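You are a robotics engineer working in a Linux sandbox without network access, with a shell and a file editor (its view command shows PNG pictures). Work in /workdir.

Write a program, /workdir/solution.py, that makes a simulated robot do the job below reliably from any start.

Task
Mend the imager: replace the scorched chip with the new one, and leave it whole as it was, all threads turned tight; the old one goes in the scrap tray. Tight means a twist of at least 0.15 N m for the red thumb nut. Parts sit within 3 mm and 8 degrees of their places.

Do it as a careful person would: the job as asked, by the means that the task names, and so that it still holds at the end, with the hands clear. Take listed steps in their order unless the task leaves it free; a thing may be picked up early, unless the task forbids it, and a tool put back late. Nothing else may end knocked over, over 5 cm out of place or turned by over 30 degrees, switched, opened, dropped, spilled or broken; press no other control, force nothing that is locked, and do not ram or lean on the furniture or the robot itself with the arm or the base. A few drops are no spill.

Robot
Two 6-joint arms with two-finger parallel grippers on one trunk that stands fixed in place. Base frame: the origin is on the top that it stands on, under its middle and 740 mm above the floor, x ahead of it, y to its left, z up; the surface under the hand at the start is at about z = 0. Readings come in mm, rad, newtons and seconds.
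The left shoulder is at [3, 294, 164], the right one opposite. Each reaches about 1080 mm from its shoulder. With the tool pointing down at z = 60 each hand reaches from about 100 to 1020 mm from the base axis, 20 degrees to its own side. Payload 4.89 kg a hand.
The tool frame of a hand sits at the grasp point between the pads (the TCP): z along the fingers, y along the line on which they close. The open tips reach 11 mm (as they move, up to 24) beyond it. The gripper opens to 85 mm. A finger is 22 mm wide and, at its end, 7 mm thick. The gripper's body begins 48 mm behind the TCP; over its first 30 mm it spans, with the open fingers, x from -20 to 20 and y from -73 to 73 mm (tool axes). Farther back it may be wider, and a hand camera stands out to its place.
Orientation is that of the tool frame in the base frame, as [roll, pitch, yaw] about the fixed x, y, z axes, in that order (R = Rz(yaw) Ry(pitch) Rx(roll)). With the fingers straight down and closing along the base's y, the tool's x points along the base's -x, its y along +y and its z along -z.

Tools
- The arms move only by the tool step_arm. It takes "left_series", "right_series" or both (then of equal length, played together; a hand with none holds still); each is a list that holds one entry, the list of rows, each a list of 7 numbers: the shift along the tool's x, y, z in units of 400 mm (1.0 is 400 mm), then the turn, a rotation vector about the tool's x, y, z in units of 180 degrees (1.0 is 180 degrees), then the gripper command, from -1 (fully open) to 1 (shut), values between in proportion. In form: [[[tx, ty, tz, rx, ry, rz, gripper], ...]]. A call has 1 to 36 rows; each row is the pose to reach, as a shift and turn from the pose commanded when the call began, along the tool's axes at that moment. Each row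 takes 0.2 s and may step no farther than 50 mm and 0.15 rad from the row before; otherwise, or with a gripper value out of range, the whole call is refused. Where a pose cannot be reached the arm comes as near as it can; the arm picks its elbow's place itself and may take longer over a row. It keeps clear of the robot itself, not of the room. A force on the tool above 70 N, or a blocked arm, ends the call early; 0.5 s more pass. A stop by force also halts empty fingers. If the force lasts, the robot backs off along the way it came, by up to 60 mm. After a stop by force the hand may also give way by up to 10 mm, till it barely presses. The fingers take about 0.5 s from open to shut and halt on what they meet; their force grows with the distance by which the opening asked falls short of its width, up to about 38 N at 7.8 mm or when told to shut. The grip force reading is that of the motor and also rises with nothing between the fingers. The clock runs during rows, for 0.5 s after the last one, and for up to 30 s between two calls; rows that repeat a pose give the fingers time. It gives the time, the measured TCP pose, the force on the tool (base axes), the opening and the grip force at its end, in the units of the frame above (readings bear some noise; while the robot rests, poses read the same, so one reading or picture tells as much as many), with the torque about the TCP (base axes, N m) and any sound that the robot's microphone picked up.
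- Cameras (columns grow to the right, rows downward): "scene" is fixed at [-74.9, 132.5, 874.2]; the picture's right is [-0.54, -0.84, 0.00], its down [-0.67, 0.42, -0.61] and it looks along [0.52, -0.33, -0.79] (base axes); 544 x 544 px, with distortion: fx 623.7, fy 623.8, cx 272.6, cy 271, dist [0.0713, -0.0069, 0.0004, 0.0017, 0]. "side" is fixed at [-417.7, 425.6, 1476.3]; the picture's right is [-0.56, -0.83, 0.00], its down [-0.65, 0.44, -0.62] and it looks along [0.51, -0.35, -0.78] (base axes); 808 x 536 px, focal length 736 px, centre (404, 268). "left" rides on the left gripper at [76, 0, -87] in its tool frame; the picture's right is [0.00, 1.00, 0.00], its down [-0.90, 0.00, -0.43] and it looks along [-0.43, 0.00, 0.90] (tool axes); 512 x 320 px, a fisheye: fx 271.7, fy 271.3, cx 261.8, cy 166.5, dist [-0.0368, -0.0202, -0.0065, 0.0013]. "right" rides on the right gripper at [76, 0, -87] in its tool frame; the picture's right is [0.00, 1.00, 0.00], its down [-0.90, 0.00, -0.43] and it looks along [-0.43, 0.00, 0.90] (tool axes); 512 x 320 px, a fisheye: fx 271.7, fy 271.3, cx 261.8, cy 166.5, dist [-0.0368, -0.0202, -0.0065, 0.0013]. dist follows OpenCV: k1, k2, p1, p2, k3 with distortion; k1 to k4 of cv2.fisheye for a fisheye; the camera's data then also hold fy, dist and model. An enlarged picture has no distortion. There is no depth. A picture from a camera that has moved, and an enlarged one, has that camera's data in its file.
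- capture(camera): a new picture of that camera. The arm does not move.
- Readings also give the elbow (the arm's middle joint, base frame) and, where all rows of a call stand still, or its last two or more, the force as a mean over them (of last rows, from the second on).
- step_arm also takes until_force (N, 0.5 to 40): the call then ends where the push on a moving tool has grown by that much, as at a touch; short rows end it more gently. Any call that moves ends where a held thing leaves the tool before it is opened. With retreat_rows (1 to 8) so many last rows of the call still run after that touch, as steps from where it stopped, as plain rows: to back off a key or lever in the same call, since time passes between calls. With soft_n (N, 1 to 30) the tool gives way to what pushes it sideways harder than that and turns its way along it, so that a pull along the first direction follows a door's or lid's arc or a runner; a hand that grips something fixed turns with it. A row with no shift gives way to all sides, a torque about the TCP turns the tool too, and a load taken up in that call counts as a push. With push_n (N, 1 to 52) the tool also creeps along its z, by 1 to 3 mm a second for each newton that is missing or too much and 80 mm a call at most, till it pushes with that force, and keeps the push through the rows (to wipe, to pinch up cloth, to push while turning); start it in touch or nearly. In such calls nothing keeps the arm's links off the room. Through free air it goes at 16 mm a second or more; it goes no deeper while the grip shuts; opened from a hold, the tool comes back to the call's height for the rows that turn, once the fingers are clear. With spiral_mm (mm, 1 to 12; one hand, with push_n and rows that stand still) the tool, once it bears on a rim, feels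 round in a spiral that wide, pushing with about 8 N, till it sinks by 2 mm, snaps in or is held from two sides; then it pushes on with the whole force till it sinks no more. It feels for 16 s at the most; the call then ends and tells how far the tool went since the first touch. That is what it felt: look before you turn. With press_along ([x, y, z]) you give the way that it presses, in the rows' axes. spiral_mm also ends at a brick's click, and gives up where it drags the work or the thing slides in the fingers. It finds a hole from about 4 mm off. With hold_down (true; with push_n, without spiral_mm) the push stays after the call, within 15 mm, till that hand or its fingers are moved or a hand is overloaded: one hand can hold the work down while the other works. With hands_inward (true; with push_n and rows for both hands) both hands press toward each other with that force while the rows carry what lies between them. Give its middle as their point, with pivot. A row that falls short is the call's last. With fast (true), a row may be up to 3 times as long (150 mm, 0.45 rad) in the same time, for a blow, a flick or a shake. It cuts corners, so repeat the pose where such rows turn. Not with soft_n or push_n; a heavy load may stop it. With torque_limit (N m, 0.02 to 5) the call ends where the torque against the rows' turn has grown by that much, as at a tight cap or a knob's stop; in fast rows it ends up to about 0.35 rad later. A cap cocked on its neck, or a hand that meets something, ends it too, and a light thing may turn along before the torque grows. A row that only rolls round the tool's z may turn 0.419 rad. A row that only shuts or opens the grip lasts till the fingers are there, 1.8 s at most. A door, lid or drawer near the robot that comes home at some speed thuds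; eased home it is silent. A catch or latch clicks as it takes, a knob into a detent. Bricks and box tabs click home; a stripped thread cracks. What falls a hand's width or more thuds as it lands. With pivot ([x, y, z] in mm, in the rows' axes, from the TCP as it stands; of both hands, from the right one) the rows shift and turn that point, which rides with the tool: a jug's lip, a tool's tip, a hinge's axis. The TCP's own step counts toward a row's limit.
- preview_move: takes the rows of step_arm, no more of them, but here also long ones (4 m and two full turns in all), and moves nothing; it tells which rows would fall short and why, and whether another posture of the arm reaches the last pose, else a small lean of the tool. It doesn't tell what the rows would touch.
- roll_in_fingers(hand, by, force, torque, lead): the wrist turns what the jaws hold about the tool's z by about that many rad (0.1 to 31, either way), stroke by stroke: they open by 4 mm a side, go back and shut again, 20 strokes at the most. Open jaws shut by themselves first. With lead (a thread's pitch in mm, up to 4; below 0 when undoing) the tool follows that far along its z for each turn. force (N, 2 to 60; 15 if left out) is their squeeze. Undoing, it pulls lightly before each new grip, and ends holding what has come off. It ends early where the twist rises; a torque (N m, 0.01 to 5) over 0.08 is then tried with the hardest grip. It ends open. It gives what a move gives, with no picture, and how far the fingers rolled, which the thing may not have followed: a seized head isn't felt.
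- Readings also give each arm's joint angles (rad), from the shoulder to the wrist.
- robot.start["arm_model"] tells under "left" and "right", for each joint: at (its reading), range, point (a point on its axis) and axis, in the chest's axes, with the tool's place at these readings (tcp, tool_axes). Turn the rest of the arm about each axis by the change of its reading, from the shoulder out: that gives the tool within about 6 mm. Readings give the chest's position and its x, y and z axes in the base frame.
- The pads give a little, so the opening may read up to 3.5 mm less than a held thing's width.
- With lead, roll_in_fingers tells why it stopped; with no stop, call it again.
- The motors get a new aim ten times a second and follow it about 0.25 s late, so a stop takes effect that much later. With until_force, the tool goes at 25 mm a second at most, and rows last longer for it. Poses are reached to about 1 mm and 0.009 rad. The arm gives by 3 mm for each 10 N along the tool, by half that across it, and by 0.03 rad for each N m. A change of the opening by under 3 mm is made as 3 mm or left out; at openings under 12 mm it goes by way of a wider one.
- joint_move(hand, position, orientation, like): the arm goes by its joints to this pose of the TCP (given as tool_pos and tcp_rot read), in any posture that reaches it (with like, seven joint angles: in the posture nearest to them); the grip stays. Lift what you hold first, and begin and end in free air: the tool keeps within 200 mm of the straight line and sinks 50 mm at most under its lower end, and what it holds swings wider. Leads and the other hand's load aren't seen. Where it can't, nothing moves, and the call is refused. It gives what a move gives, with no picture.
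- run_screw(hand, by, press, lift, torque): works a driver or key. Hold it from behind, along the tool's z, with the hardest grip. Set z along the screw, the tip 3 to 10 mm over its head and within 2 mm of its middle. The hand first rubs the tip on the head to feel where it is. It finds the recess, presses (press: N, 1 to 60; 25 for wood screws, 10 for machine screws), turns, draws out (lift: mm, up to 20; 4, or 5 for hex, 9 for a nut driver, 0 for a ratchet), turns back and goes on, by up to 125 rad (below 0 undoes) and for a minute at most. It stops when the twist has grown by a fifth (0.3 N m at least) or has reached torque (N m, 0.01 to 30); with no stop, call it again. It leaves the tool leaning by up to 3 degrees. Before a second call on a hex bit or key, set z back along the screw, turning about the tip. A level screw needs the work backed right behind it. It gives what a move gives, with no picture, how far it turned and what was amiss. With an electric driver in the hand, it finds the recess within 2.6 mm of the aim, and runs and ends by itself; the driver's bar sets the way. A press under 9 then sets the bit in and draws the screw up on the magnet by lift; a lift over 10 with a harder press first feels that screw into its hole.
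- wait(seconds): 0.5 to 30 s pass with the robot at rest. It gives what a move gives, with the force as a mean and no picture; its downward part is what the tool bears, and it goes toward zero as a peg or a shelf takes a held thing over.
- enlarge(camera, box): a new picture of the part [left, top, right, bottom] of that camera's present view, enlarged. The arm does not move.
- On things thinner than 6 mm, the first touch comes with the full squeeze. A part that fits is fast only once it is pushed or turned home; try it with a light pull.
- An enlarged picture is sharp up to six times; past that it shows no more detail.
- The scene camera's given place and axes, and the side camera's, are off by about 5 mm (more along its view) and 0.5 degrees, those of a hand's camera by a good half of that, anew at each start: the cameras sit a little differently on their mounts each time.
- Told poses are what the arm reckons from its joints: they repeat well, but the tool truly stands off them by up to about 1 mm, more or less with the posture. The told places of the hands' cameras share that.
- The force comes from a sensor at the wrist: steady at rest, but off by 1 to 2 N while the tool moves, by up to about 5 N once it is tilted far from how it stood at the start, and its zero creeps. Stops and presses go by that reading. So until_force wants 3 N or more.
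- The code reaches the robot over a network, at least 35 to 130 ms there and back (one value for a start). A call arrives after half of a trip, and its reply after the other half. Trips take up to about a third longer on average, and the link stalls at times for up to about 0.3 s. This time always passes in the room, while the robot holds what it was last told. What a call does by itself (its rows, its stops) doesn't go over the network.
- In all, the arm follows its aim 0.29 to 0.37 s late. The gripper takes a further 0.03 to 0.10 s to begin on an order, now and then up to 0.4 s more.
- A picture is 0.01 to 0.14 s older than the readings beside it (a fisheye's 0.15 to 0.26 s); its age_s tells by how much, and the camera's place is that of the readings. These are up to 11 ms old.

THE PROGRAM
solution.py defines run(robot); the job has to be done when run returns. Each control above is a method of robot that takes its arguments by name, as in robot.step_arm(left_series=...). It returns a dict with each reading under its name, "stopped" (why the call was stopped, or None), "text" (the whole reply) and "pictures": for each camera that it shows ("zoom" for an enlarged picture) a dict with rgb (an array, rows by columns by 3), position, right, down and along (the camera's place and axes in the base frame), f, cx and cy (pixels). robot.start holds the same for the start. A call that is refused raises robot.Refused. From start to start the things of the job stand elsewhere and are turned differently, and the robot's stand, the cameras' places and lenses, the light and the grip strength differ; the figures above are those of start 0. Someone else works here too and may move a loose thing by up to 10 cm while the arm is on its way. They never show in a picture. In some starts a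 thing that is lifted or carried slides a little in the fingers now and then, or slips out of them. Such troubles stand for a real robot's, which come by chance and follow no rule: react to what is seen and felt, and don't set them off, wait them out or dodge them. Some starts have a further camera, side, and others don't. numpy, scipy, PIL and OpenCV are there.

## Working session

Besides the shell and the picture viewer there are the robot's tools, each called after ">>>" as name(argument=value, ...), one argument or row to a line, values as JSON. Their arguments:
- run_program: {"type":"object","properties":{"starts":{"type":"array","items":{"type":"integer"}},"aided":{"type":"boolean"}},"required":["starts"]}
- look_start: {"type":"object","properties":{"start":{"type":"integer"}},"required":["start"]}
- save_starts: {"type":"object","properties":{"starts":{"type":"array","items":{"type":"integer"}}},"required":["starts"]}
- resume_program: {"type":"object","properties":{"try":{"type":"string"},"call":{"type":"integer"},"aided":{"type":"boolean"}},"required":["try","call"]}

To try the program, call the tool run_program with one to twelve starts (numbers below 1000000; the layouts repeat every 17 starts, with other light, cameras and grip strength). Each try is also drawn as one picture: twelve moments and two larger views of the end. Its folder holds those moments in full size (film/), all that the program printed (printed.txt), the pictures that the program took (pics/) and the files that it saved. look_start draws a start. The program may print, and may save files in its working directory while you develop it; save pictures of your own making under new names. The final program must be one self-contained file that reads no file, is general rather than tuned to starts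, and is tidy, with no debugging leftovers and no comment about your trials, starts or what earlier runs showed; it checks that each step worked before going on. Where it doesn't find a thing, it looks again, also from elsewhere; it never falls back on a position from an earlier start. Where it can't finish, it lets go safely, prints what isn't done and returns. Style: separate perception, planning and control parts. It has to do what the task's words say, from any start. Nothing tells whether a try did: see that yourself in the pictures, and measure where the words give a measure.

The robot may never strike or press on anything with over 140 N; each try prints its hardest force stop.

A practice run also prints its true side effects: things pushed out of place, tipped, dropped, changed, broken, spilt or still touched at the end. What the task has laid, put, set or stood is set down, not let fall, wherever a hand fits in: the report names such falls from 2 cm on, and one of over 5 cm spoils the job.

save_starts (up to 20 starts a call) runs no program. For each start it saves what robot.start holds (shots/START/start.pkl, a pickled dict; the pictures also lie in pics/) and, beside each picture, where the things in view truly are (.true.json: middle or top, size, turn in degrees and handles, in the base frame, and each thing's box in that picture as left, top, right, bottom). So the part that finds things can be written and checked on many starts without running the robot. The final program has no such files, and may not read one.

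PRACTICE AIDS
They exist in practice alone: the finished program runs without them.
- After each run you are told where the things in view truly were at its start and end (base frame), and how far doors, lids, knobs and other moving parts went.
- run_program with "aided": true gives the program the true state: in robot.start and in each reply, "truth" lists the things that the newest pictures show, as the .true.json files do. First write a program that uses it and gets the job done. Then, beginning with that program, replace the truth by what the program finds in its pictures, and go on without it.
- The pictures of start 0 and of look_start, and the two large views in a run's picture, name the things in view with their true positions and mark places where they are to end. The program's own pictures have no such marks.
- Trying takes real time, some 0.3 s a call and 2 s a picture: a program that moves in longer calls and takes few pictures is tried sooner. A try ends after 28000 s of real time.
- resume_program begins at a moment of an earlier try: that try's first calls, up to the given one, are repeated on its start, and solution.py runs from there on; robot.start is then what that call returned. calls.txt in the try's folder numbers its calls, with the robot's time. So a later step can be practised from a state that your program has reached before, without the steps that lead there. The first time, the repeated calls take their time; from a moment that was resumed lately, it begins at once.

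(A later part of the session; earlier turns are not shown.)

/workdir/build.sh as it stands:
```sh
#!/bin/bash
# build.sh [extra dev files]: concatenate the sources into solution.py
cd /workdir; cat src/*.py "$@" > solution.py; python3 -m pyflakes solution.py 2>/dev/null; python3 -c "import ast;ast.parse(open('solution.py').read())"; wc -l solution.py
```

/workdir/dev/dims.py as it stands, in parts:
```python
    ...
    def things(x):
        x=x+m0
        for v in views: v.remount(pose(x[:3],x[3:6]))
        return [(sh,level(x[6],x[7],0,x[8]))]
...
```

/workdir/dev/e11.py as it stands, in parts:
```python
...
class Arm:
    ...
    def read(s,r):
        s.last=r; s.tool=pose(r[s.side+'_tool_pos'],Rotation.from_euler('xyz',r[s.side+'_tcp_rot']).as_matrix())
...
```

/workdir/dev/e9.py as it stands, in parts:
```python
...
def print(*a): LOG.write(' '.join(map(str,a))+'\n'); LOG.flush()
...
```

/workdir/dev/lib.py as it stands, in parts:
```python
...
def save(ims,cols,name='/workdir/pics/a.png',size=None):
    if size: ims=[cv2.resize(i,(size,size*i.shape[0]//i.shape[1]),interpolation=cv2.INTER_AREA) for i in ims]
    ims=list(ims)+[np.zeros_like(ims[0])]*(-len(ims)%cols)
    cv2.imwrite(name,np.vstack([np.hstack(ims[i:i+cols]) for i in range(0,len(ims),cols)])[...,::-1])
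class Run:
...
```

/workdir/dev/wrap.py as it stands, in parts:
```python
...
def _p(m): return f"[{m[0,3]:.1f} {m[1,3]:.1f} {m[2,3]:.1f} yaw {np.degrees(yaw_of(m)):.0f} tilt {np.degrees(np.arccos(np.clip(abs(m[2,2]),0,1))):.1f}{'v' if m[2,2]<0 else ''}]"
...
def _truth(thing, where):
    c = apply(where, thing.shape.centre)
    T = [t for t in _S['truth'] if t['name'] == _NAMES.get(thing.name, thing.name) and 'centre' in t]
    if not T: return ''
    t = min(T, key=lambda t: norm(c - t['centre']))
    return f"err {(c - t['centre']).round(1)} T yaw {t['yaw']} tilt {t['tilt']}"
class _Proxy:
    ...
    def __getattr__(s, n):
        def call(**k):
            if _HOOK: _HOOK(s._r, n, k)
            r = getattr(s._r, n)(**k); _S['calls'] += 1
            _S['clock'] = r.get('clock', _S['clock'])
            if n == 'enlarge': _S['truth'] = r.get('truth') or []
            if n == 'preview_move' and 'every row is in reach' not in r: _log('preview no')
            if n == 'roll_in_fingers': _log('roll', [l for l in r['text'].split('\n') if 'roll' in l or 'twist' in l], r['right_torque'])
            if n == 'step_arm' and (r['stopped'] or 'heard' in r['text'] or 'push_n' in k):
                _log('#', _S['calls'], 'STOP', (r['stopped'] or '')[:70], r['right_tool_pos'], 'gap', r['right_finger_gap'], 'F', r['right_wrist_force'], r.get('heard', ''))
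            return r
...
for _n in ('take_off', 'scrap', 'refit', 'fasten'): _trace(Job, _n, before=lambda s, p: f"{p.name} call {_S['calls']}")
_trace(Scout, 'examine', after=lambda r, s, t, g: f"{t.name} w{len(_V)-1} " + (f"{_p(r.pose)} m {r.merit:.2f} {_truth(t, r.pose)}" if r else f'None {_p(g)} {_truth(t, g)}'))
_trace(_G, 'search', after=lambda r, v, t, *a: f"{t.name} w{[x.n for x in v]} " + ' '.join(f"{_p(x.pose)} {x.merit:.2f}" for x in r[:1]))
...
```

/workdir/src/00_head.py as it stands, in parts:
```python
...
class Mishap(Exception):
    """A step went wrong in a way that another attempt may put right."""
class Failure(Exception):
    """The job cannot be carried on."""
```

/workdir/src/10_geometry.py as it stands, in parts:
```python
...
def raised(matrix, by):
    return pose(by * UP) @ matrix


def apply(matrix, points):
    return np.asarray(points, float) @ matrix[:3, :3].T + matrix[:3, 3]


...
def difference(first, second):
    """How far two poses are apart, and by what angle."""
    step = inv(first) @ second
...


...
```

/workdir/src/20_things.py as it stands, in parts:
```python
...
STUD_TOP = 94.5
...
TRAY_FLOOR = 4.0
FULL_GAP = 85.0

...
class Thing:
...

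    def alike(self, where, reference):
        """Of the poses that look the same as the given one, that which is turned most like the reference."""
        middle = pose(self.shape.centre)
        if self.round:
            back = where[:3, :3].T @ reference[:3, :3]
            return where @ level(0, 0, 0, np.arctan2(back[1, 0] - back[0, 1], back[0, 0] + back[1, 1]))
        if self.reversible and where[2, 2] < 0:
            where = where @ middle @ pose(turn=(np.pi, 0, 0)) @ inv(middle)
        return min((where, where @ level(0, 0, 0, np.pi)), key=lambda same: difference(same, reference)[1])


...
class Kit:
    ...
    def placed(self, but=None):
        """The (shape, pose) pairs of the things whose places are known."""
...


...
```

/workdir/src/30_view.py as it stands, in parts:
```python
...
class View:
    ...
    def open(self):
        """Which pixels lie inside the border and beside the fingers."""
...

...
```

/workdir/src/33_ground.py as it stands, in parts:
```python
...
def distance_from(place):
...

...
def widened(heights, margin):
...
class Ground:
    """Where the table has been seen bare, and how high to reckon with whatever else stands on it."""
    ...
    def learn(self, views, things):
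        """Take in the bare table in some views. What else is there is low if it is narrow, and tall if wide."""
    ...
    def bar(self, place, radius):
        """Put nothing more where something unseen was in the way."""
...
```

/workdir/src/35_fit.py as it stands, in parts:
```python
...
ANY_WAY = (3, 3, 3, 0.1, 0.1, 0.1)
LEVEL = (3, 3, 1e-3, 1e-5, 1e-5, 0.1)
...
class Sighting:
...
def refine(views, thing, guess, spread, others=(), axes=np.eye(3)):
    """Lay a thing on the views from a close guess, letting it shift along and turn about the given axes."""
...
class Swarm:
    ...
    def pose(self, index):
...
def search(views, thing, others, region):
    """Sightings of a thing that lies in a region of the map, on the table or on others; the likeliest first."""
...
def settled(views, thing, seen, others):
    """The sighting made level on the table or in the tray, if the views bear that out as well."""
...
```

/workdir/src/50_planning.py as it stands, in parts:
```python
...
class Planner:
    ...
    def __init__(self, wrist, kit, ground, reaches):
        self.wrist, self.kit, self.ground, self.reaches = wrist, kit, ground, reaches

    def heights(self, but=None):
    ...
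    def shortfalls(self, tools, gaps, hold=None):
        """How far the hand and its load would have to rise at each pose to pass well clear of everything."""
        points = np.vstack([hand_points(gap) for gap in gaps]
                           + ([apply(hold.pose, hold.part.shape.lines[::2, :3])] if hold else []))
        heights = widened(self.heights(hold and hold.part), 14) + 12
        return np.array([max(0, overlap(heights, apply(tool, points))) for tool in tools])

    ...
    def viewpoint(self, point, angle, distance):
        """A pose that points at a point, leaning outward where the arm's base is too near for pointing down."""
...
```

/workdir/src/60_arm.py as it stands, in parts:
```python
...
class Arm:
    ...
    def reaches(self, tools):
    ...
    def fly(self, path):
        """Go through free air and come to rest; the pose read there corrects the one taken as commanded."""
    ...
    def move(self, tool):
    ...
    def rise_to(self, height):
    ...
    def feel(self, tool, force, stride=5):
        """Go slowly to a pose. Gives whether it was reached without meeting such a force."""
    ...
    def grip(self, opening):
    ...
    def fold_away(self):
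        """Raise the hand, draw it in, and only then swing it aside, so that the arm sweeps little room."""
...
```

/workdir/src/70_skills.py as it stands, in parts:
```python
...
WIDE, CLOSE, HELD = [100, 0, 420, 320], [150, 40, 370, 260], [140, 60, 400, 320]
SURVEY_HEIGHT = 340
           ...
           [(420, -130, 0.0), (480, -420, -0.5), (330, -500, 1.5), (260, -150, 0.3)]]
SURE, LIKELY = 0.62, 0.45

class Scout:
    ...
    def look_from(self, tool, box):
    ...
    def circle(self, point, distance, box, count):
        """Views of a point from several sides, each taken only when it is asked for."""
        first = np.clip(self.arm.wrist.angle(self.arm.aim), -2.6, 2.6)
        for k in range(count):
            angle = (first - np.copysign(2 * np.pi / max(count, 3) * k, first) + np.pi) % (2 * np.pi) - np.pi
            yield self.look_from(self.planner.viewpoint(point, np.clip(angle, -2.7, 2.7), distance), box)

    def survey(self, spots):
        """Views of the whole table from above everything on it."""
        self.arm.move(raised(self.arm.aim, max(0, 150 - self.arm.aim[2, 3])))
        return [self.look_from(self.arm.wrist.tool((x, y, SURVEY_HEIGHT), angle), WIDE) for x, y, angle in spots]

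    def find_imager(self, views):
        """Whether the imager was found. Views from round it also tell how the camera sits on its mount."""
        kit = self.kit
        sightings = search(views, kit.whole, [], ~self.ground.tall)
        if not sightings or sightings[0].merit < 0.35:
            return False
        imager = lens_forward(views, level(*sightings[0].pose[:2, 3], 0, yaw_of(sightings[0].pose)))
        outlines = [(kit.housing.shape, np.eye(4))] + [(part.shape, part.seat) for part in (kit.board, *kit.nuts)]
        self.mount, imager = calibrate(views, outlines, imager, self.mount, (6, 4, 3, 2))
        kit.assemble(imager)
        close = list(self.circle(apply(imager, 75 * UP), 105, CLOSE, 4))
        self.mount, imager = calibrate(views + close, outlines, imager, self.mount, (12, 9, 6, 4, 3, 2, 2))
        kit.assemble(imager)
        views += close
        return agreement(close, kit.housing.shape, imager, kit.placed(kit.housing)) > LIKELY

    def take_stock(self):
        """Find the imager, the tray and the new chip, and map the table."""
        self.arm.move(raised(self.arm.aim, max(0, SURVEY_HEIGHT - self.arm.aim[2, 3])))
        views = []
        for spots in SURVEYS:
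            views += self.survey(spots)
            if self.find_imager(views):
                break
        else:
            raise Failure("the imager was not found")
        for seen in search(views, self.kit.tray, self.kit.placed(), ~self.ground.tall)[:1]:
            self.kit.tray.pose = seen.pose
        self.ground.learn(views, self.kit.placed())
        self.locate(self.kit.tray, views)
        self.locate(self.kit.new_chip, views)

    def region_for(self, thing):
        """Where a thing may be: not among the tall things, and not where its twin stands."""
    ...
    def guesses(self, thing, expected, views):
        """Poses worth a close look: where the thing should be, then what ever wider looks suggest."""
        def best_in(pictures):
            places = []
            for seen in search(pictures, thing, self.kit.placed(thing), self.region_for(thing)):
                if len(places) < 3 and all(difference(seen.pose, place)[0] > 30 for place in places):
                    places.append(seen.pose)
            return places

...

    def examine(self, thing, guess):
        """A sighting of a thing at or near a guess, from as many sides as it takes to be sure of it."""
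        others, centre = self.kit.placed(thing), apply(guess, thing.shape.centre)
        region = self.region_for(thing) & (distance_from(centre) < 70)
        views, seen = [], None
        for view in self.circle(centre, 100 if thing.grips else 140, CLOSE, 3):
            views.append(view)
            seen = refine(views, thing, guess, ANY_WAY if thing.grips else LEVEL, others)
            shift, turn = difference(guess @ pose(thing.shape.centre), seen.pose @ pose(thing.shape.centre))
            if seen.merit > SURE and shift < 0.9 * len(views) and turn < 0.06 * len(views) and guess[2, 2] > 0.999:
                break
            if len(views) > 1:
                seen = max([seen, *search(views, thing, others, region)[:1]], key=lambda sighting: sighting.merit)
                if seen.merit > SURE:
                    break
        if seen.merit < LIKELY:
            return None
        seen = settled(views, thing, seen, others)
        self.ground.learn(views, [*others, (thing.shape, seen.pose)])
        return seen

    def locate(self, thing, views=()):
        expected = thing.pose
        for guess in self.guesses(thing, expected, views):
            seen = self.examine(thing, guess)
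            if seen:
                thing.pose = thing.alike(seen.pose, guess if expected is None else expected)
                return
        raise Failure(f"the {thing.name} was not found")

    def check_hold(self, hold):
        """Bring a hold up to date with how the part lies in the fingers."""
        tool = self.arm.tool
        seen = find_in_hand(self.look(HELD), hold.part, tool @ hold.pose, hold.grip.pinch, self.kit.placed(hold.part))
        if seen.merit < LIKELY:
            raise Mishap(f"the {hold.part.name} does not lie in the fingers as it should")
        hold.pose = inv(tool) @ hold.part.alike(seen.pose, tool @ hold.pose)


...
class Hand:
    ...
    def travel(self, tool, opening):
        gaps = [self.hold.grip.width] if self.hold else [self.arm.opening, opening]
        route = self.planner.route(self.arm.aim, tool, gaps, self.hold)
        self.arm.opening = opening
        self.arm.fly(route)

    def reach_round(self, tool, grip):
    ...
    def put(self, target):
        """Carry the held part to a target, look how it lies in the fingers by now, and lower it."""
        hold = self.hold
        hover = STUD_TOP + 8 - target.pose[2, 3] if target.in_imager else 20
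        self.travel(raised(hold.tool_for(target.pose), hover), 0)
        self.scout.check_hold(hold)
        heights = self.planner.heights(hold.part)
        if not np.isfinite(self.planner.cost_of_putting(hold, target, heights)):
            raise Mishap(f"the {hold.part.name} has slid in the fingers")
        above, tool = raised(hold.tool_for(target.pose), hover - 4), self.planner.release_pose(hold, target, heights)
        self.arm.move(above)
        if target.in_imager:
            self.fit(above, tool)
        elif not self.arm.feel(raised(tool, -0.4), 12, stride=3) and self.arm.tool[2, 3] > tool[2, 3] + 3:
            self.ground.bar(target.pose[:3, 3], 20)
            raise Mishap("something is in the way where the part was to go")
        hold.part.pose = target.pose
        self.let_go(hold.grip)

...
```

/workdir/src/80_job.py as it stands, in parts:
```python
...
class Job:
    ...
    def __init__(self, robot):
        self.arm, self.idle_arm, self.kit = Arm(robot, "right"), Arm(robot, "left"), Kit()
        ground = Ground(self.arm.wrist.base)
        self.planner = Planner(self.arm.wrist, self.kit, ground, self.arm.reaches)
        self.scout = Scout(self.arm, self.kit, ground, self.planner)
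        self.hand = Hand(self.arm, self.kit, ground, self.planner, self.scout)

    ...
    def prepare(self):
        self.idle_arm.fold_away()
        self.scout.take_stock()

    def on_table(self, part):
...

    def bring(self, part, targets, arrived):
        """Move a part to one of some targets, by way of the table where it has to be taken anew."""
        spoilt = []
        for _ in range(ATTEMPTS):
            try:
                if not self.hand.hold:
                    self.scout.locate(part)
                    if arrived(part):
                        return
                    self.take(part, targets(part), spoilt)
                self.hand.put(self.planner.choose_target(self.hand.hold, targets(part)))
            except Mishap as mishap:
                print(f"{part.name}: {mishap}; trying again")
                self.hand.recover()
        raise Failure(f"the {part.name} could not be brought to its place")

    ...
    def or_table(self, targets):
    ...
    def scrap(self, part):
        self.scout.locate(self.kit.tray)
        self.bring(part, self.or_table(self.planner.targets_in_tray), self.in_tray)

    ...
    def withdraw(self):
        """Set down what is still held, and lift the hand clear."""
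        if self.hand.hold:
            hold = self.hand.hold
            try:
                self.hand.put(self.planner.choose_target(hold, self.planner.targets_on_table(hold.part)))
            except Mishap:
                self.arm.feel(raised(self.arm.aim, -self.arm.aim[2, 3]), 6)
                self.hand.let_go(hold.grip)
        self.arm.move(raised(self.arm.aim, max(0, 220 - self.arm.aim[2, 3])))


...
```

```bash
cd /workdir && python3 - <<'EOF'
def sub(f,a,b,n=1):
    s=open(f).read(); assert s.count(a)>=1,(f,a); open(f,'w').write(s.replace(a,b) if n==0 else s.replace(a,b,n))
f='src/70_skills.py'
sub(f,'SURE, LIKELY = 0.62, 0.45','SURE, FAIR, DOUBTFUL = 0.72, 0.6, 0.45')
sub(f,'''        for k in range(count):
            angle = (first - np.copysign(2 * np.pi / max(count, 3) * k, first) + np.pi) % (2 * np.pi) - np.pi
            yield self.look_from(self.planner.viewpoint(point, np.clip(angle, -2.7, 2.7), distance), box)
''','''        for k in range(count):
            angle = (first - np.copysign(2 * np.pi / count * k, first) + np.pi) % (2 * np.pi) - np.pi
            tool = self.planner.viewpoint(point, np.clip(angle, -2.7, 2.7), distance)
            if self.arm.reaches([raised(self.arm.aim, 30), tool]):
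                yield self.look_from(tool, box)
''')
sub(f,'''        self.arm.move(raised(self.arm.aim, max(0, 150 - self.arm.aim[2, 3])))
        return [self.look_from''','''        return [self.look_from''')
sub(f,'kit.placed(kit.housing)) > LIKELY','kit.placed(kit.housing)) > DOUBTFUL')
sub(f,'''        self.arm.move(raised(self.arm.aim, max(0, SURVEY_HEIGHT - self.arm.aim[2, 3])))
''','''        self.arm.rise_to(SURVEY_HEIGHT)
''')
a=open(f).read(); i=a.index('    def examine(self'); j=a.index('    def check_hold')
a=a[:i]+'''    def examine(self, thing, guess):
        """The best sighting of a thing at or near a guess, from as many sides as it takes to be sure of it."""
        others, centre = self.kit.placed(thing), apply(guess, thing.shape.centre)
        region = self.region_for(thing) & (distance_from(centre) < 70)
        views, seen = [], Sighting(guess, 0)
        for view in self.circle(centre, 100 if thing.grips else 140, CLOSE, 3):
            views.append(view)
            seen = refine(views, thing, guess, ANY_WAY if thing.grips else LEVEL, others)
            shift, turn = difference(guess @ pose(thing.shape.centre), seen.pose @ pose(thing.shape.centre))
            if seen.merit > SURE and shift < 0.9 * len(views) and turn < 0.06 * len(views) and guess[2, 2] > 0.999:
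                break
            if len(views) > 1:
                seen = max([seen, *search(views, thing, others, region)[:1]], key=lambda sighting: sighting.merit)
                if seen.merit > SURE:
                    break
        if seen.merit > DOUBTFUL:
            seen = settled(views, thing, seen, others)
            self.ground.learn(views, [*others, (thing.shape, seen.pose)])
        return seen

    def locate(self, thing, views=()):
        """Bring a thing's pose up to date. It takes a better sighting to believe that it is not where it was."""
        expected, best = thing.pose, None
        for guess in self.guesses(thing, expected, views):
            seen = self.examine(thing, guess)
            if seen.merit > DOUBTFUL and thing.apart(seen.pose, guess) > 20:
                seen = self.examine(thing, seen.pose)
            if best is None or seen.merit > best.merit:
                best = seen
            if best.merit > (FAIR if expected is not None and thing.apart(best.pose, expected) < 3 else SURE):
                break
        if best is None or best.merit < DOUBTFUL:
            raise Failure(f"the {thing.name} was not found")
        thing.pose = thing.alike(best.pose, np.eye(4) if expected is None else expected)

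'''+a[j:]
open(f,'w').write(a)
sub(f,'if seen.merit < LIKELY:','if seen.merit < DOUBTFUL:')
sub(f,'all(difference(seen.pose, place)[0] > 30 for place in places)','all(thing.apart(seen.pose, place) > 30 for place in places)')
sub('src/20_things.py','''    def alike(self''','''    def apart(self, first, second):
        """How far its centre is in one pose from where it is in another."""
        return norm(apply(first, self.shape.centre) - apply(second, self.shape.centre))

    def alike(self''')
sub(f,'''        gaps = [self.hold.grip.width] if self.hold else [self.arm.opening, opening]
        route = self.planner.route(self.arm.aim, tool, gaps, self.hold)
        self.arm.opening = opening
        self.arm.fly(route)
''','''        """Go to a pose above all that is in the way, and slowly where the hand comes near things."""
        gaps = [self.hold.grip.width] if self.hold else [self.arm.opening, opening]
        shortfall = self.planner.shortfalls([tool], gaps, self.hold)[0]
        route = self.planner.route(self.arm.aim, raised(tool, shortfall), gaps, self.hold)
        self.arm.opening = opening
        self.arm.fly(route)
        if shortfall > 1 and not self.arm.feel(tool, 12):
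            self.arm.move(route[-1])
            raise Mishap("the hand met something on its way down")
''')
sub(f,'hover = STUD_TOP + 8 - target.pose[2, 3] if target.in_imager else 20','hover = (STUD_TOP + 12 if target.in_imager else LOOSE_HEIGHT + 12) - target.pose[2, 3]')
sub(f,'hover - 4), self','hover - 6), self')
sub('src/20_things.py','FULL_GAP = 85.0','LOOSE_HEIGHT = 32.0  # no loose thing that someone may have moved stands taller\nFULL_GAP = 85.0')
sub('src/50_planning.py','heights = widened(self.heights(hold and hold.part), 14) + 12','heights = np.maximum(widened(self.heights(hold and hold.part), 14), LOOSE_HEIGHT - 4) + 12')
f='src/80_job.py'
sub(f,'''        self.idle_arm.fold_away()
''','''        self.idle_arm.fold_away()
        self.ground.bar(self.idle_arm.aim[:3, 3], 200)
''')
sub(f,'''        ground = Ground(self.arm.wrist.base)
''','''        self.ground = Ground(self.arm.wrist.base)
''')
sub(f,'self.kit, ground,','self.kit, self.ground,',0)
sub(f,'def bring(self, part, targets, arrived):','def bring(self, part, targets, arrived, watched=()):')
sub(f,'''                    self.scout.locate(part)
                    if arrived''','''                    for thing in (*watched, part):
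                        self.scout.locate(thing)
                    if arrived''')
sub(f,'''        self.scout.locate(self.kit.tray)
        self.bring(part, self.or_table(self.planner.targets_in_tray), self.in_tray)''','''        self.bring(part, self.or_table(self.planner.targets_in_tray), self.in_tray, [self.kit.tray])''')
sub(f,'self.arm.move(raised(self.arm.aim, max(0, 220 - self.arm.aim[2, 3])))','self.arm.rise_to(220)')
sub('dev/wrap.py','''(f"{_p(r.pose)} m {r.merit:.2f} {_truth(t, r.pose)}" if r else f'None {_p(g)} {_truth(t, g)}'))''','''f"{_p(r.pose)} m {r.merit:.2f} {_truth(t, r.pose)}")''')
sub('dev/wrap.py',"or 'heard' in r['text'] or","or 'heard' in r['text'] or 'out of reach' in r['text'] or")
EOF
./build.sh dev/wrap.py
```

```text
1592 solution.py
```

>>> run_program(
  starts=[0,1],
  aided=true,
)

```text
start 0: the program ran to its end; ended at 1658 s after 711 calls; force stops 0; side effects: none; picture: runs/015_start0/film.png
truly, at the start (base frame, mm): new chip middle [271.0, -152.0, 9.0], turned 52.0 degrees; chip driver board middle [342.0, -100.0, 76.0], turned -90.0 degrees; backing plate middle [342.0, -100.0, 76.0], turned -90.0 degrees; finned chip cooler middle [342.0, -100.0, 90.0], turned -90.0 degrees; red thumb nut middle [342.0, -63.0, 101.0], turned -90.0 degrees; red thumb nut middle [342.0, -137.0, 101.0], turned -90.0 degrees; scrap tray top [400.0, -335.0, 4.0], turned -90.0 degrees; imager leaflet middle [643.0, -51.0, 133.0], turned -82.0 degrees; scrap tray middle [400.0, -335.0, 13.0], turned -90.0 degrees; chip carrier middle [275.0, -315.0, 6.0], turned -90.0 degrees
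truly, at the end (base frame, mm): new chip middle [342.0, -99.0, 58.0], turned 90.0 degrees; chip driver board middle [342.0, -100.0, 78.0], turned -91.0 degrees; backing plate middle [342.0, -100.0, 78.0], turned -91.0 degrees; finned chip cooler middle [342.0, -101.0, 92.0], turned -91.0 degrees; red thumb nut middle [342.0, -63.0, 106.0], turned 39.0 degrees; red thumb nut middle [342.0, -137.0, 100.0], turned 154.0 degrees; scorched chip middle [399.0, -335.0, 9.0], turned -180.0 degrees; scrap tray top [400.0, -335.0, 4.0], turned -90.0 degrees; imager leaflet middle [643.0, -51.0, 133.0], turned -82.0 degrees; chip carrier middle [275.0, -315.0, 6.0], turned -90.0 degrees; scrap tray middle [400.0, -335.0, 13.0], turned -90.0 degrees
thumb nut: the part slipped out of the fingers; trying again
backing plate: the part slipped out of the fingers; trying again
contact frame: the part slipped out of the fingers; trying again
Stopped: a thumb nut does not come tight on the cooler. Not done: turn the thumb nut tight.

start 1: the program ran to its end; ended at 1716 s after 711 calls; force stops 0; side effects: none; picture: runs/015_start1/film.png
truly, at the start (base frame, mm): new chip middle [344.0, -358.0, 5.0], turned -83.0 degrees; chip driver board middle [171.0, -112.0, 76.0], turned -45.0 degrees; backing plate middle [171.0, -112.0, 76.0], turned -45.0 degrees; finned chip cooler middle [171.0, -112.0, 90.0], turned -45.0 degrees; red thumb nut middle [145.0, -86.0, 101.0], turned -45.0 degrees; red thumb nut middle [197.0, -138.0, 101.0], turned -45.0 degrees; scrap tray top [378.0, -237.0, 4.0], turned -45.0 degrees; imager leaflet middle [363.0, 44.0, 133.0], turned -52.0 degrees; scrap tray middle [378.0, -237.0, 13.0], turned -45.0 degrees
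truly, at the end (base frame, mm): new chip middle [171.0, -111.0, 59.0], turned -45.0 degrees; chip driver board middle [171.0, -112.0, 78.0], turned -45.0 degrees; backing plate middle [171.0, -112.0, 78.0], turned -45.0 degrees; finned chip cooler middle [172.0, -112.0, 92.0], turned -45.0 degrees; red thumb nut middle [146.0, -86.0, 106.0], turned -129.0 degrees; red thumb nut middle [197.0, -138.0, 100.0], turned 142.0 degrees; scorched chip middle [379.0, -237.0, 9.0], turned -165.0 degrees; scrap tray top [378.0, -237.0, 4.0], turned -45.0 degrees; imager leaflet middle [363.0, 44.0, 133.0], turned -52.0 degrees; chip carrier middle [276.0, -311.0, 6.0], turned -45.0 degrees; scrap tray middle [378.0, -237.0, 13.0], turned -45.0 degrees
Stopped: a thumb nut does not come tight on the cooler. Not done: turn the thumb nut tight.
```

```bash
cd /workdir && sed -n '/refit new chip/,$p' runs/015_start1/log.txt | cut -c1-190
```

```text
 503.9 refit new chip call 277
 511.4  examine -> new chip w44 [344.6 -358.2 -0.0 yaw -83 tilt 0.0] m 0.86 err [ 0.6 -0.2 -0.2] T yaw -83.0 tilt 0 
 511.4  choose_grasp -> (0, 0, 6) turn 3.1 tool [344.6 -358.2 26.8 yaw 97 tilt 0.0v] q7 1.2 
 520.7   find_in_hand -> w45 m 0.95 d [ 1.  -0.  -1.2] [0.    0.038 0.004] err [0.4 0.4 1.2] T yaw -83.0 tilt 0 
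 523.9   preview no
 523.9  choose_target -> [171.5 -111.8 52.0 yaw -45 tilt 0.0] True tool [171.7 -112.0 77.7 yaw 135 tilt 2.2v] 
 528.5   find_in_hand -> w46 m 0.77 d [-0.2 -0.1  0. ] [ 0.    -0.008  0.003] err [0.1 0.5 0.8] T yaw -45.0 tilt 2 
 534.5    # 295 STOP stopped in row 17 (right hand): the force on the tool changed by as mu [171.1, -111.6, 80.5] gap 32.1 F [-0.1, 0.1, 0.7] 
 551.8    # 296 STOP  [170.9, -111.2, 77.9] gap 32.1 F [-3.6, -11.8, 9.5] 
 551.8   fit -> [-0.8  0.7  0.2] 0.023 F [0.46, -0.64, 6.56] 
 561.5  examine -> new chip w48 [171.6 -111.7 51.8 yaw -44 tilt 0.9] m 0.92 err [ 0.6  0.2 -0.3] T yaw -44.0 tilt 0 
 561.5 refit contact frame call 304
 569.2  examine -> contact frame w50 [124.0 45.8 -0.0 yaw -45 tilt 0.0] m 0.86 err [ 0.  -0.2 -0. ] T yaw -45.0 tilt 0 
 569.2  choose_grasp -> (0, 0, 5) turn 0.0 tool [124.0 45.8 24.9 yaw -45 tilt 0.0v] q7 -1.2 
 581.9   find_in_hand -> w51 m 0.99 d [ 0.  -0.3  0.4] [ 0.001 -0.006 -0.   ] err [ 0.7 -0.4 -0.4] T yaw -45.0 tilt 0 
 585.3  choose_target -> [171.5 -111.8 62.0 yaw -45 tilt 0.0] True tool [171.2 -111.9 87.3 yaw -45 tilt 0.3v] 
 589.0   find_in_hand -> w52 m 0.95 d [-0.1  0.1  0.1] [-0.    -0.007  0.001] err [ 0.5  0.3 -0.6] T yaw -45.0 tilt 0 
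 594.6   fit -> [ 0.  -0.1  0.6] 0.007 F [0.28, -0.49, -0.35] 
 603.8  examine -> contact frame w54 [171.7 -112.0 61.6 yaw -45 tilt 0.1] m 0.93 err [ 0.7 -0.  -0.4] T yaw -45.0 tilt 0 
 603.8 refit driver board call 330
 613.9  examine -> driver board w56 [350.1 -471.4 0.0 yaw -75 tilt 0.0] m 0.93 err [ 0.1 -0.4 -0.5] T yaw -75.0 tilt 0 
 613.9  choose_grasp -> (0, 0, 7) turn 3.1 tool [350.1 -471.4 22.5 yaw 105 tilt 0.0v] q7 0.7 
 623.8   find_in_hand -> w57 m 0.82 d [ 0.   0.2 -0.3] [ 0.004 -0.008 -0.003] err [ 0.2 -0.   0.1] T yaw -75.0 tilt 0 
 627.4  choose_target -> [171.5 -111.8 70.0 yaw -45 tilt 0.0] True tool [171.4 -112.0 92.2 yaw 135 tilt 0.5v] 
 632.7   find_in_hand -> w58 m 0.93 d [-0.2 -0.1 -0. ] [-0.002 -0.004 -0.   ] err [0.6 0.  0.6] T yaw -45.0 tilt 0 
 638.0   fit -> [-0.1  0.3  1. ] 0.006 F [0.22, -0.41, -0.19] 
 642.7  examine -> driver board w59 [171.5 -111.2 70.7 yaw -45 tilt 0.2] m 0.87 err [ 0.5 -0.2  0.2] T yaw -45.0 tilt 0 
 642.7 refit backing plate call 352
 652.6  examine -> backing plate w61 [439.9 -378.0 0.0 yaw -45 tilt 0.0] m 0.95 err [-0.1  0.   0. ] T yaw -45.0 tilt 0 
 652.6  choose_grasp -> (0, 0, 5) turn 3.1 tool [439.9 -378.0 26.2 yaw 135 tilt 0.0v] q7 0.5 
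 660.6   find_in_hand -> w62 m 0.95 d [ 0.1 -0.   0.8] [-0.    -0.005  0.001] err [ 0.1  0.1 -0.4] T yaw -45.0 tilt 0 
 664.1  choose_target -> [171.5 -111.8 72.0 yaw -45 tilt 0.0] True tool [171.7 -112.0 99.0 yaw 135 tilt 0.3v] 
 669.2   find_in_hand -> w63 m 0.94 d [-0.3  0.4 -0.1] [ 0.001 -0.002 -0.001] err [ 0.6 -0.1 -0.1] T yaw -45.0 tilt 0 
 673.6   fit -> [0.  0.3 0.7] 0.007 F [0.46, -0.12, -0.59] 
 678.2  examine -> backing plate w64 [171.6 -112.0 71.9 yaw -45 tilt 0.4] m 0.96 err [ 0.5  0.1 -0.1] T yaw -45.0 tilt 0 
 678.2 refit cooler call 374
 682.2  examine -> cooler w65 [-35.9 -127.8 -0.0 yaw -45 tilt 0.0] m 0.87 err [ 0.1  0.2 -0. ] T yaw -45.0 tilt 0 
 682.2  choose_grasp -> (0, 0, 12) turn 0.0 tool [-35.9 -127.8 28.9 yaw -45 tilt 0.0v] q7 -0.9 
 692.8   find_in_hand -> w66 m 0.90 d [-0.6 -0.3 -0.2] [ 0.003 -0.015 -0.002] err [ 0.4  0.5 -0.4] T yaw -45.0 tilt 0 
 696.3  choose_target -> [171.5 -111.8 80.0 yaw -45 tilt 0.0] True tool [171.6 -112.2 108.8 yaw -45 tilt 0.9v] 
 699.8   find_in_hand -> w67 m 0.90 d [0.4 0.1 0.1] [-0.001  0.006  0.001] err [ 0.7 -0.2 -0.1] T yaw -45.0 tilt 1 
 704.3   fit -> [ 0.3 -0.6  0.6] 0.004 F [0.16, 0.22, -0.84] 
 708.9  examine -> cooler w68 [171.8 -112.2 79.5 yaw -45 tilt 0.3] m 0.89 err [ 0.8 -0.2 -0.5] T yaw -45.0 tilt 0 
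 708.9 refit thumb nut call 393
 712.0  examine -> thumb nut w69 [258.4 -207.6 0.0 yaw -165 tilt 0.0] m 0.91 err [0.3 0.4 0. ] T yaw 1.0 tilt 0 
 712.0  choose_grasp -> (0, 0, 27) turn 0.0 tool [258.4 -207.6 45.6 yaw -165 tilt 0.0v] q7 0.1 
 721.3   find_in_hand -> w70 m 0.78 d [-0.8  0.1  0.3] [-0.     0.008 -0.   ] err [ 0.7 -0.3 -0.6] T yaw 1.0 tilt 0 
 724.7  choose_target -> [197.6 -137.9 90.0 yaw -135 tilt 0.0] True tool [197.1 -138.7 135.9 yaw -135 tilt 0.5v] 
 728.8   find_in_hand -> w71 m 0.70 d [-0.3 -0.2  0.2] [-0.001  0.001  0.   ] err [ 0.6  0.9 -1.1] T yaw 31.0 tilt 0 
 732.6   fit -> [-0.  -0.1  0.3] 0.007 F [0.3, -0.05, -0.28] 
 737.2  examine -> thumb nut w72 [197.4 -137.9 90.0 yaw -135 tilt 0.2] m 0.88 err [ 0.4  0.1 -0. ] T yaw 24.0 tilt 0 
 737.2 refit thumb nut call 413
 740.5  examine -> thumb nut w73 [52.6 -133.6 -0.0 yaw -105 tilt 0.0] m 0.93 err [ 0.6  0.4 -0. ] T yaw 36.0 tilt 0 
 740.5  choose_grasp -> (0, 0, 27) turn 0.0 tool [52.6 -133.6 45.6 yaw -105 tilt 0.0v] q7 -0.2 
 747.7   find_in_hand -> w74 m 0.73 d [-0.1 -0.2 -0. ] [ 0.001  0.011 -0.   ] err [-0.1  0.1  0. ] T yaw 36.0 tilt 0 
 751.2  choose_target -> [145.3 -85.7 90.0 yaw -135 tilt 0.0] True tool [144.9 -85.8 135.6 yaw -135 tilt 0.6v] 
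 755.5   find_in_hand -> w75 m 0.70 d [0.4 0.  0.1] [-0.    -0.001  0.   ] err [ 0.4  0.2 -0.2] T yaw 6.0 tilt 1 
 759.2   fit -> [ 0.1 -0.   1. ] 0.006 F [0.31, -0.02, -0.39] 
 763.9  examine -> thumb nut w76 [145.3 -85.7 90.0 yaw -135 tilt 0.1] m 0.86 err [ 0.2  0.4 -0. ] T yaw 6.0 tilt 0 
 763.9 fasten thumb nut call 433
 763.9  refit thumb nut call 433
 766.3   examine -> thumb nut w77 [197.6 -138.4 89.9 yaw -135 tilt 0.4] m 0.87 err [ 0.6 -0.3 -0.1] T yaw 24.0 tilt 0 
 860.1   # 475 STOP stopped in row 14 (right hand): the torque grew by the amount asked; t [197.6, -137.4, 130.4] gap 21.3 F [0.0, -0.1, -0.4] 
 883.8   roll ['fingers rolled: 0.908', 'stopped: the twist at the wrist rose to the torque asked for'] [-0.03, 0.04, 0.01]
 888.4  examine -> thumb nut w78 [197.6 -138.6 85.0 yaw -45 tilt 0.4] m 0.91 err [ 0.6 -0.5  1. ] T yaw 141.0 tilt 0 
 888.4 fasten thumb nut call 482
 888.4  refit thumb nut call 482
 895.3   examine -> thumb nut w80 [145.0 -85.6 90.6 yaw -135 tilt 5.2] m 0.87 err [ 0.  -0.6 -0.5] T yaw 7.0 tilt 5 
1052.2   roll ['fingers rolled: 7.994'] [0.03, -0.03, 0.0]
1089.8   roll ['fingers rolled: 7.994'] [0.04, 0.05, 0.02]
1118.6   roll ['fingers rolled: 7.994'] [0.01, 0.06, 0.02]
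1153.8   roll ['fingers rolled: 7.994'] [0.03, 0.04, 0.02]
1163.0   search -> thumb nut w[81, 82] [145.0 -85.4 90.6 yaw -5 tilt 5.2] 0.87 
1163.0  examine -> thumb nut w82 [145.0 -85.4 90.6 yaw -5 tilt 5.2] m 0.87 err [ 0.1 -0.4 -0.4] T yaw -33.0 tilt 5 
1163.0  refit thumb nut call 558
1170.5    search -> thumb nut w[83, 84] [144.3 -84.9 90.4 yaw -124 tilt 7.0] 0.88 
1170.5   examine -> thumb nut w84 [144.3 -84.9 90.4 yaw -124 tilt 7.0] m 0.88 err [-0.2 -0.2 -0.7] T yaw -33.0 tilt 5 
1326.8   roll ['fingers rolled: 7.994'] [0.02, 0.04, 0.02]
1364.2   roll ['fingers rolled: 7.994'] [0.01, -0.05, 0.02]
1391.9   roll ['fingers rolled: 7.994'] [0.04, 0.01, 0.03]
1428.3   roll ['fingers rolled: 7.994'] [0.04, 0.01, 0.02]
1437.6   search -> thumb nut w[85, 86] [144.9 -85.4 90.4 yaw 20 tilt 5.4] 0.87 
1437.6  examine -> thumb nut w86 [144.9 -85.4 90.4 yaw 20 tilt 5.4] m 0.87 err [-0.  -0.5  0.3] T yaw -78.0 tilt 5 
1437.6  refit thumb nut call 634
1445.0    search -> thumb nut w[87, 88] [144.9 -85.3 90.4 yaw -67 tilt 5.3] 0.88 
1445.0   examine -> thumb nut w88 [144.9 -85.3 90.4 yaw -67 tilt 5.3] m 0.88 err [-0.  -0.4  0.3] T yaw -78.0 tilt 5 
1601.6   roll ['fingers rolled: 7.994'] [0.06, 0.01, 0.03]
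1638.9   roll ['fingers rolled: 7.994'] [0.04, -0.01, 0.02]
1668.2   roll ['fingers rolled: 7.994'] [0.05, 0.02, 0.03]
1704.1   roll ['fingers rolled: 7.994'] [0.0, 0.04, 0.03]
1713.3   search -> thumb nut w[89, 90] [145.3 -85.2 90.6 yaw 106 tilt 5.0] 0.86 
1713.3  examine -> thumb nut w90 [145.3 -85.2 90.6 yaw 106 tilt 5.0] m 0.86 err [ 0.3 -0.2  0.6] T yaw -129.0 tilt 5 
1713.3  fasten !! a thumb nut does not come tight on the cooler
1716.0 END 51.074728185
```

View /workdir/runs/015_start1/film.png

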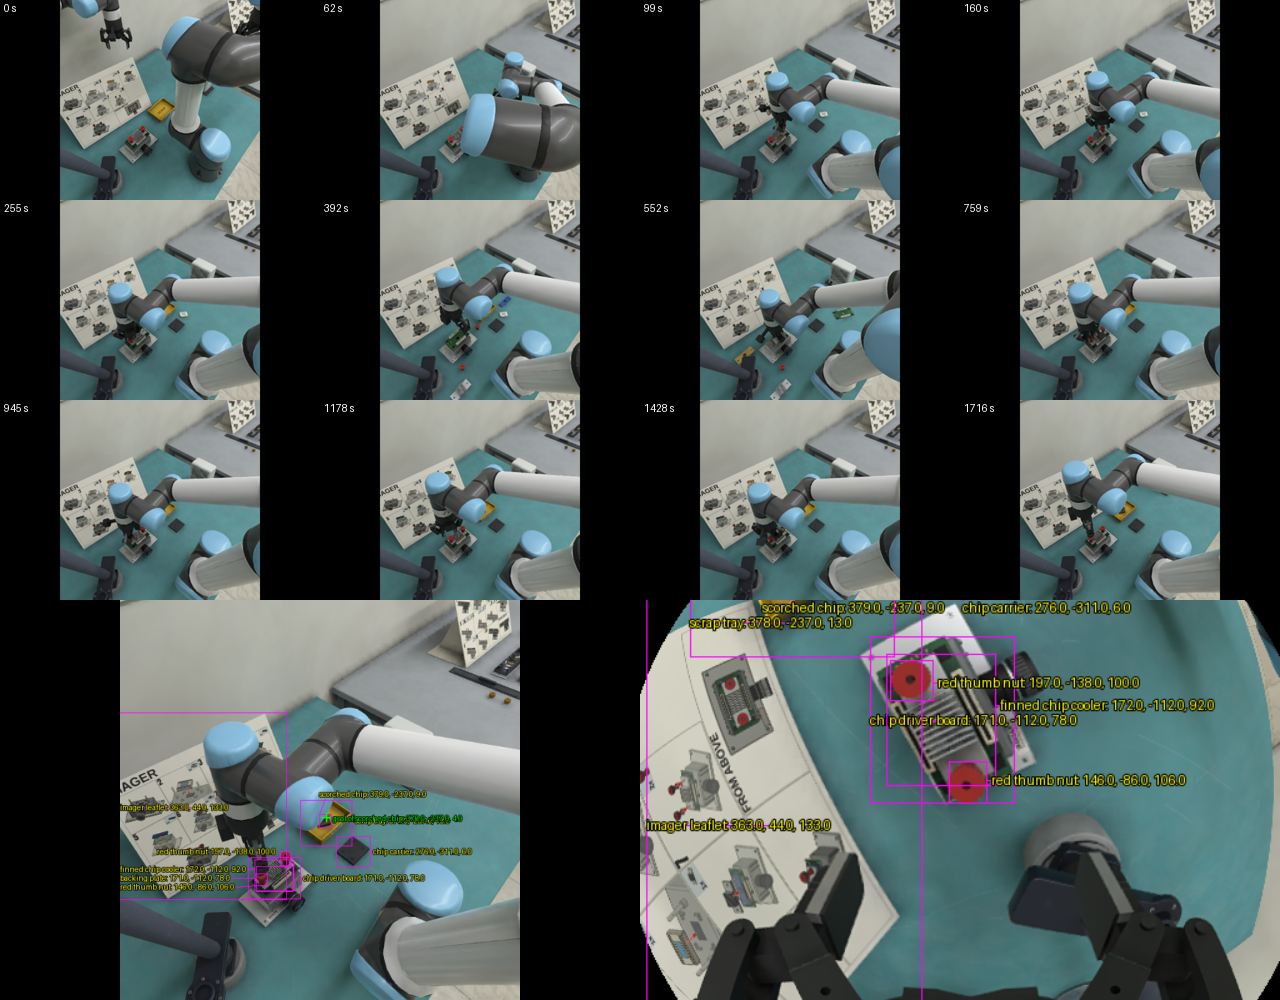

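```bash
cd /workdir && cat > dev/tmp.py <<'EOF'
exec(open('/workdir/dev/lib.py').read())
R=Run('015_start1')
ims=[]
for n in (8,9,10,11,76,77,78,79,80,81):
    v=R.view(n)
    print(n,[(t['name'][-6:],t['centre'][2],t['tilt'],t['foot_top_z']) for t in v and R.V[n]['truth'] if any(k in t['name'] for k in('nut','cooler','frame','new chip')) and 'centre' in t])
for n in (77,78,79,80): ims.append(R.view(n).rgb.astype('u1'))
save(ims,2)
EOF
python3 dev/tmp.py
```

```text
8 [('w chip', 5.0, 0, [0.0, 10.0]), ('cooler', 90.0, 0, [80.0, 100.0]), ('mb nut', 101.0, 0, [85.0, 117.0]), ('mb nut', 101.0, 0, [85.0, 117.0])]
9 [('w chip', 5.0, 0, [0.0, 10.0]), ('cooler', 90.0, 0, [80.0, 100.0]), ('mb nut', 101.0, 0, [85.0, 117.0]), ('mb nut', 101.0, 0, [85.0, 117.0])]
10 [('w chip', 5.0, 0, [0.0, 10.0]), ('cooler', 90.0, 0, [80.0, 100.0]), ('mb nut', 101.0, 0, [85.0, 117.0]), ('mb nut', 101.0, 0, [85.0, 117.0])]
11 [('w chip', 5.0, 0, [0.0, 10.0]), ('cooler', 90.0, 0, [80.0, 100.0]), ('mb nut', 101.0, 0, [85.0, 117.0]), ('mb nut', 60.0, 0, [44.0, 76.0])]
76 [('w chip', 57.0, 0, [52.0, 62.0]), ('cooler', 90.0, 0, [80.0, 100.0]), ('mb nut', 106.0, 0, [90.0, 122.0]), ('mb nut', 106.0, 0, [90.0, 122.0])]
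77 [('w chip', 57.0, 0, [52.0, 62.0]), ('cooler', 90.0, 0, [80.0, 100.0]), ('mb nut', 106.0, 0, [90.0, 122.0]), ('mb nut', 106.0, 0, [90.0, 122.0])]
78 [('w chip', 57.0, 1, [52.0, 63.0]), ('cooler', 92.0, 5, [78.0, 106.0]), ('mb nut', 107.0, 5, [89.0, 124.0]), ('mb nut', 100.0, 0, [84.0, 116.0])]
79 [('w chip', 57.0, 1, [52.0, 63.0]), ('cooler', 92.0, 5, [78.0, 106.0]), ('mb nut', 107.0, 5, [89.0, 124.0]), ('mb nut', 100.0, 0, [84.0, 116.0])]
80 [('w chip', 57.0, 1, [52.0, 63.0]), ('cooler', 92.0, 5, [78.0, 106.0]), ('mb nut', 107.0, 5, [89.0, 124.0]), ('mb nut', 100.0, 0, [84.0, 116.0])]
81 [('w chip', 59.0, 5, [52.0, 66.0]), ('cooler', 92.0, 5, [78.0, 106.0]), ('mb nut', 107.0, 5, [89.0, 124.0]), ('mb nut', 100.0, 0, [84.0, 116.0])]
```

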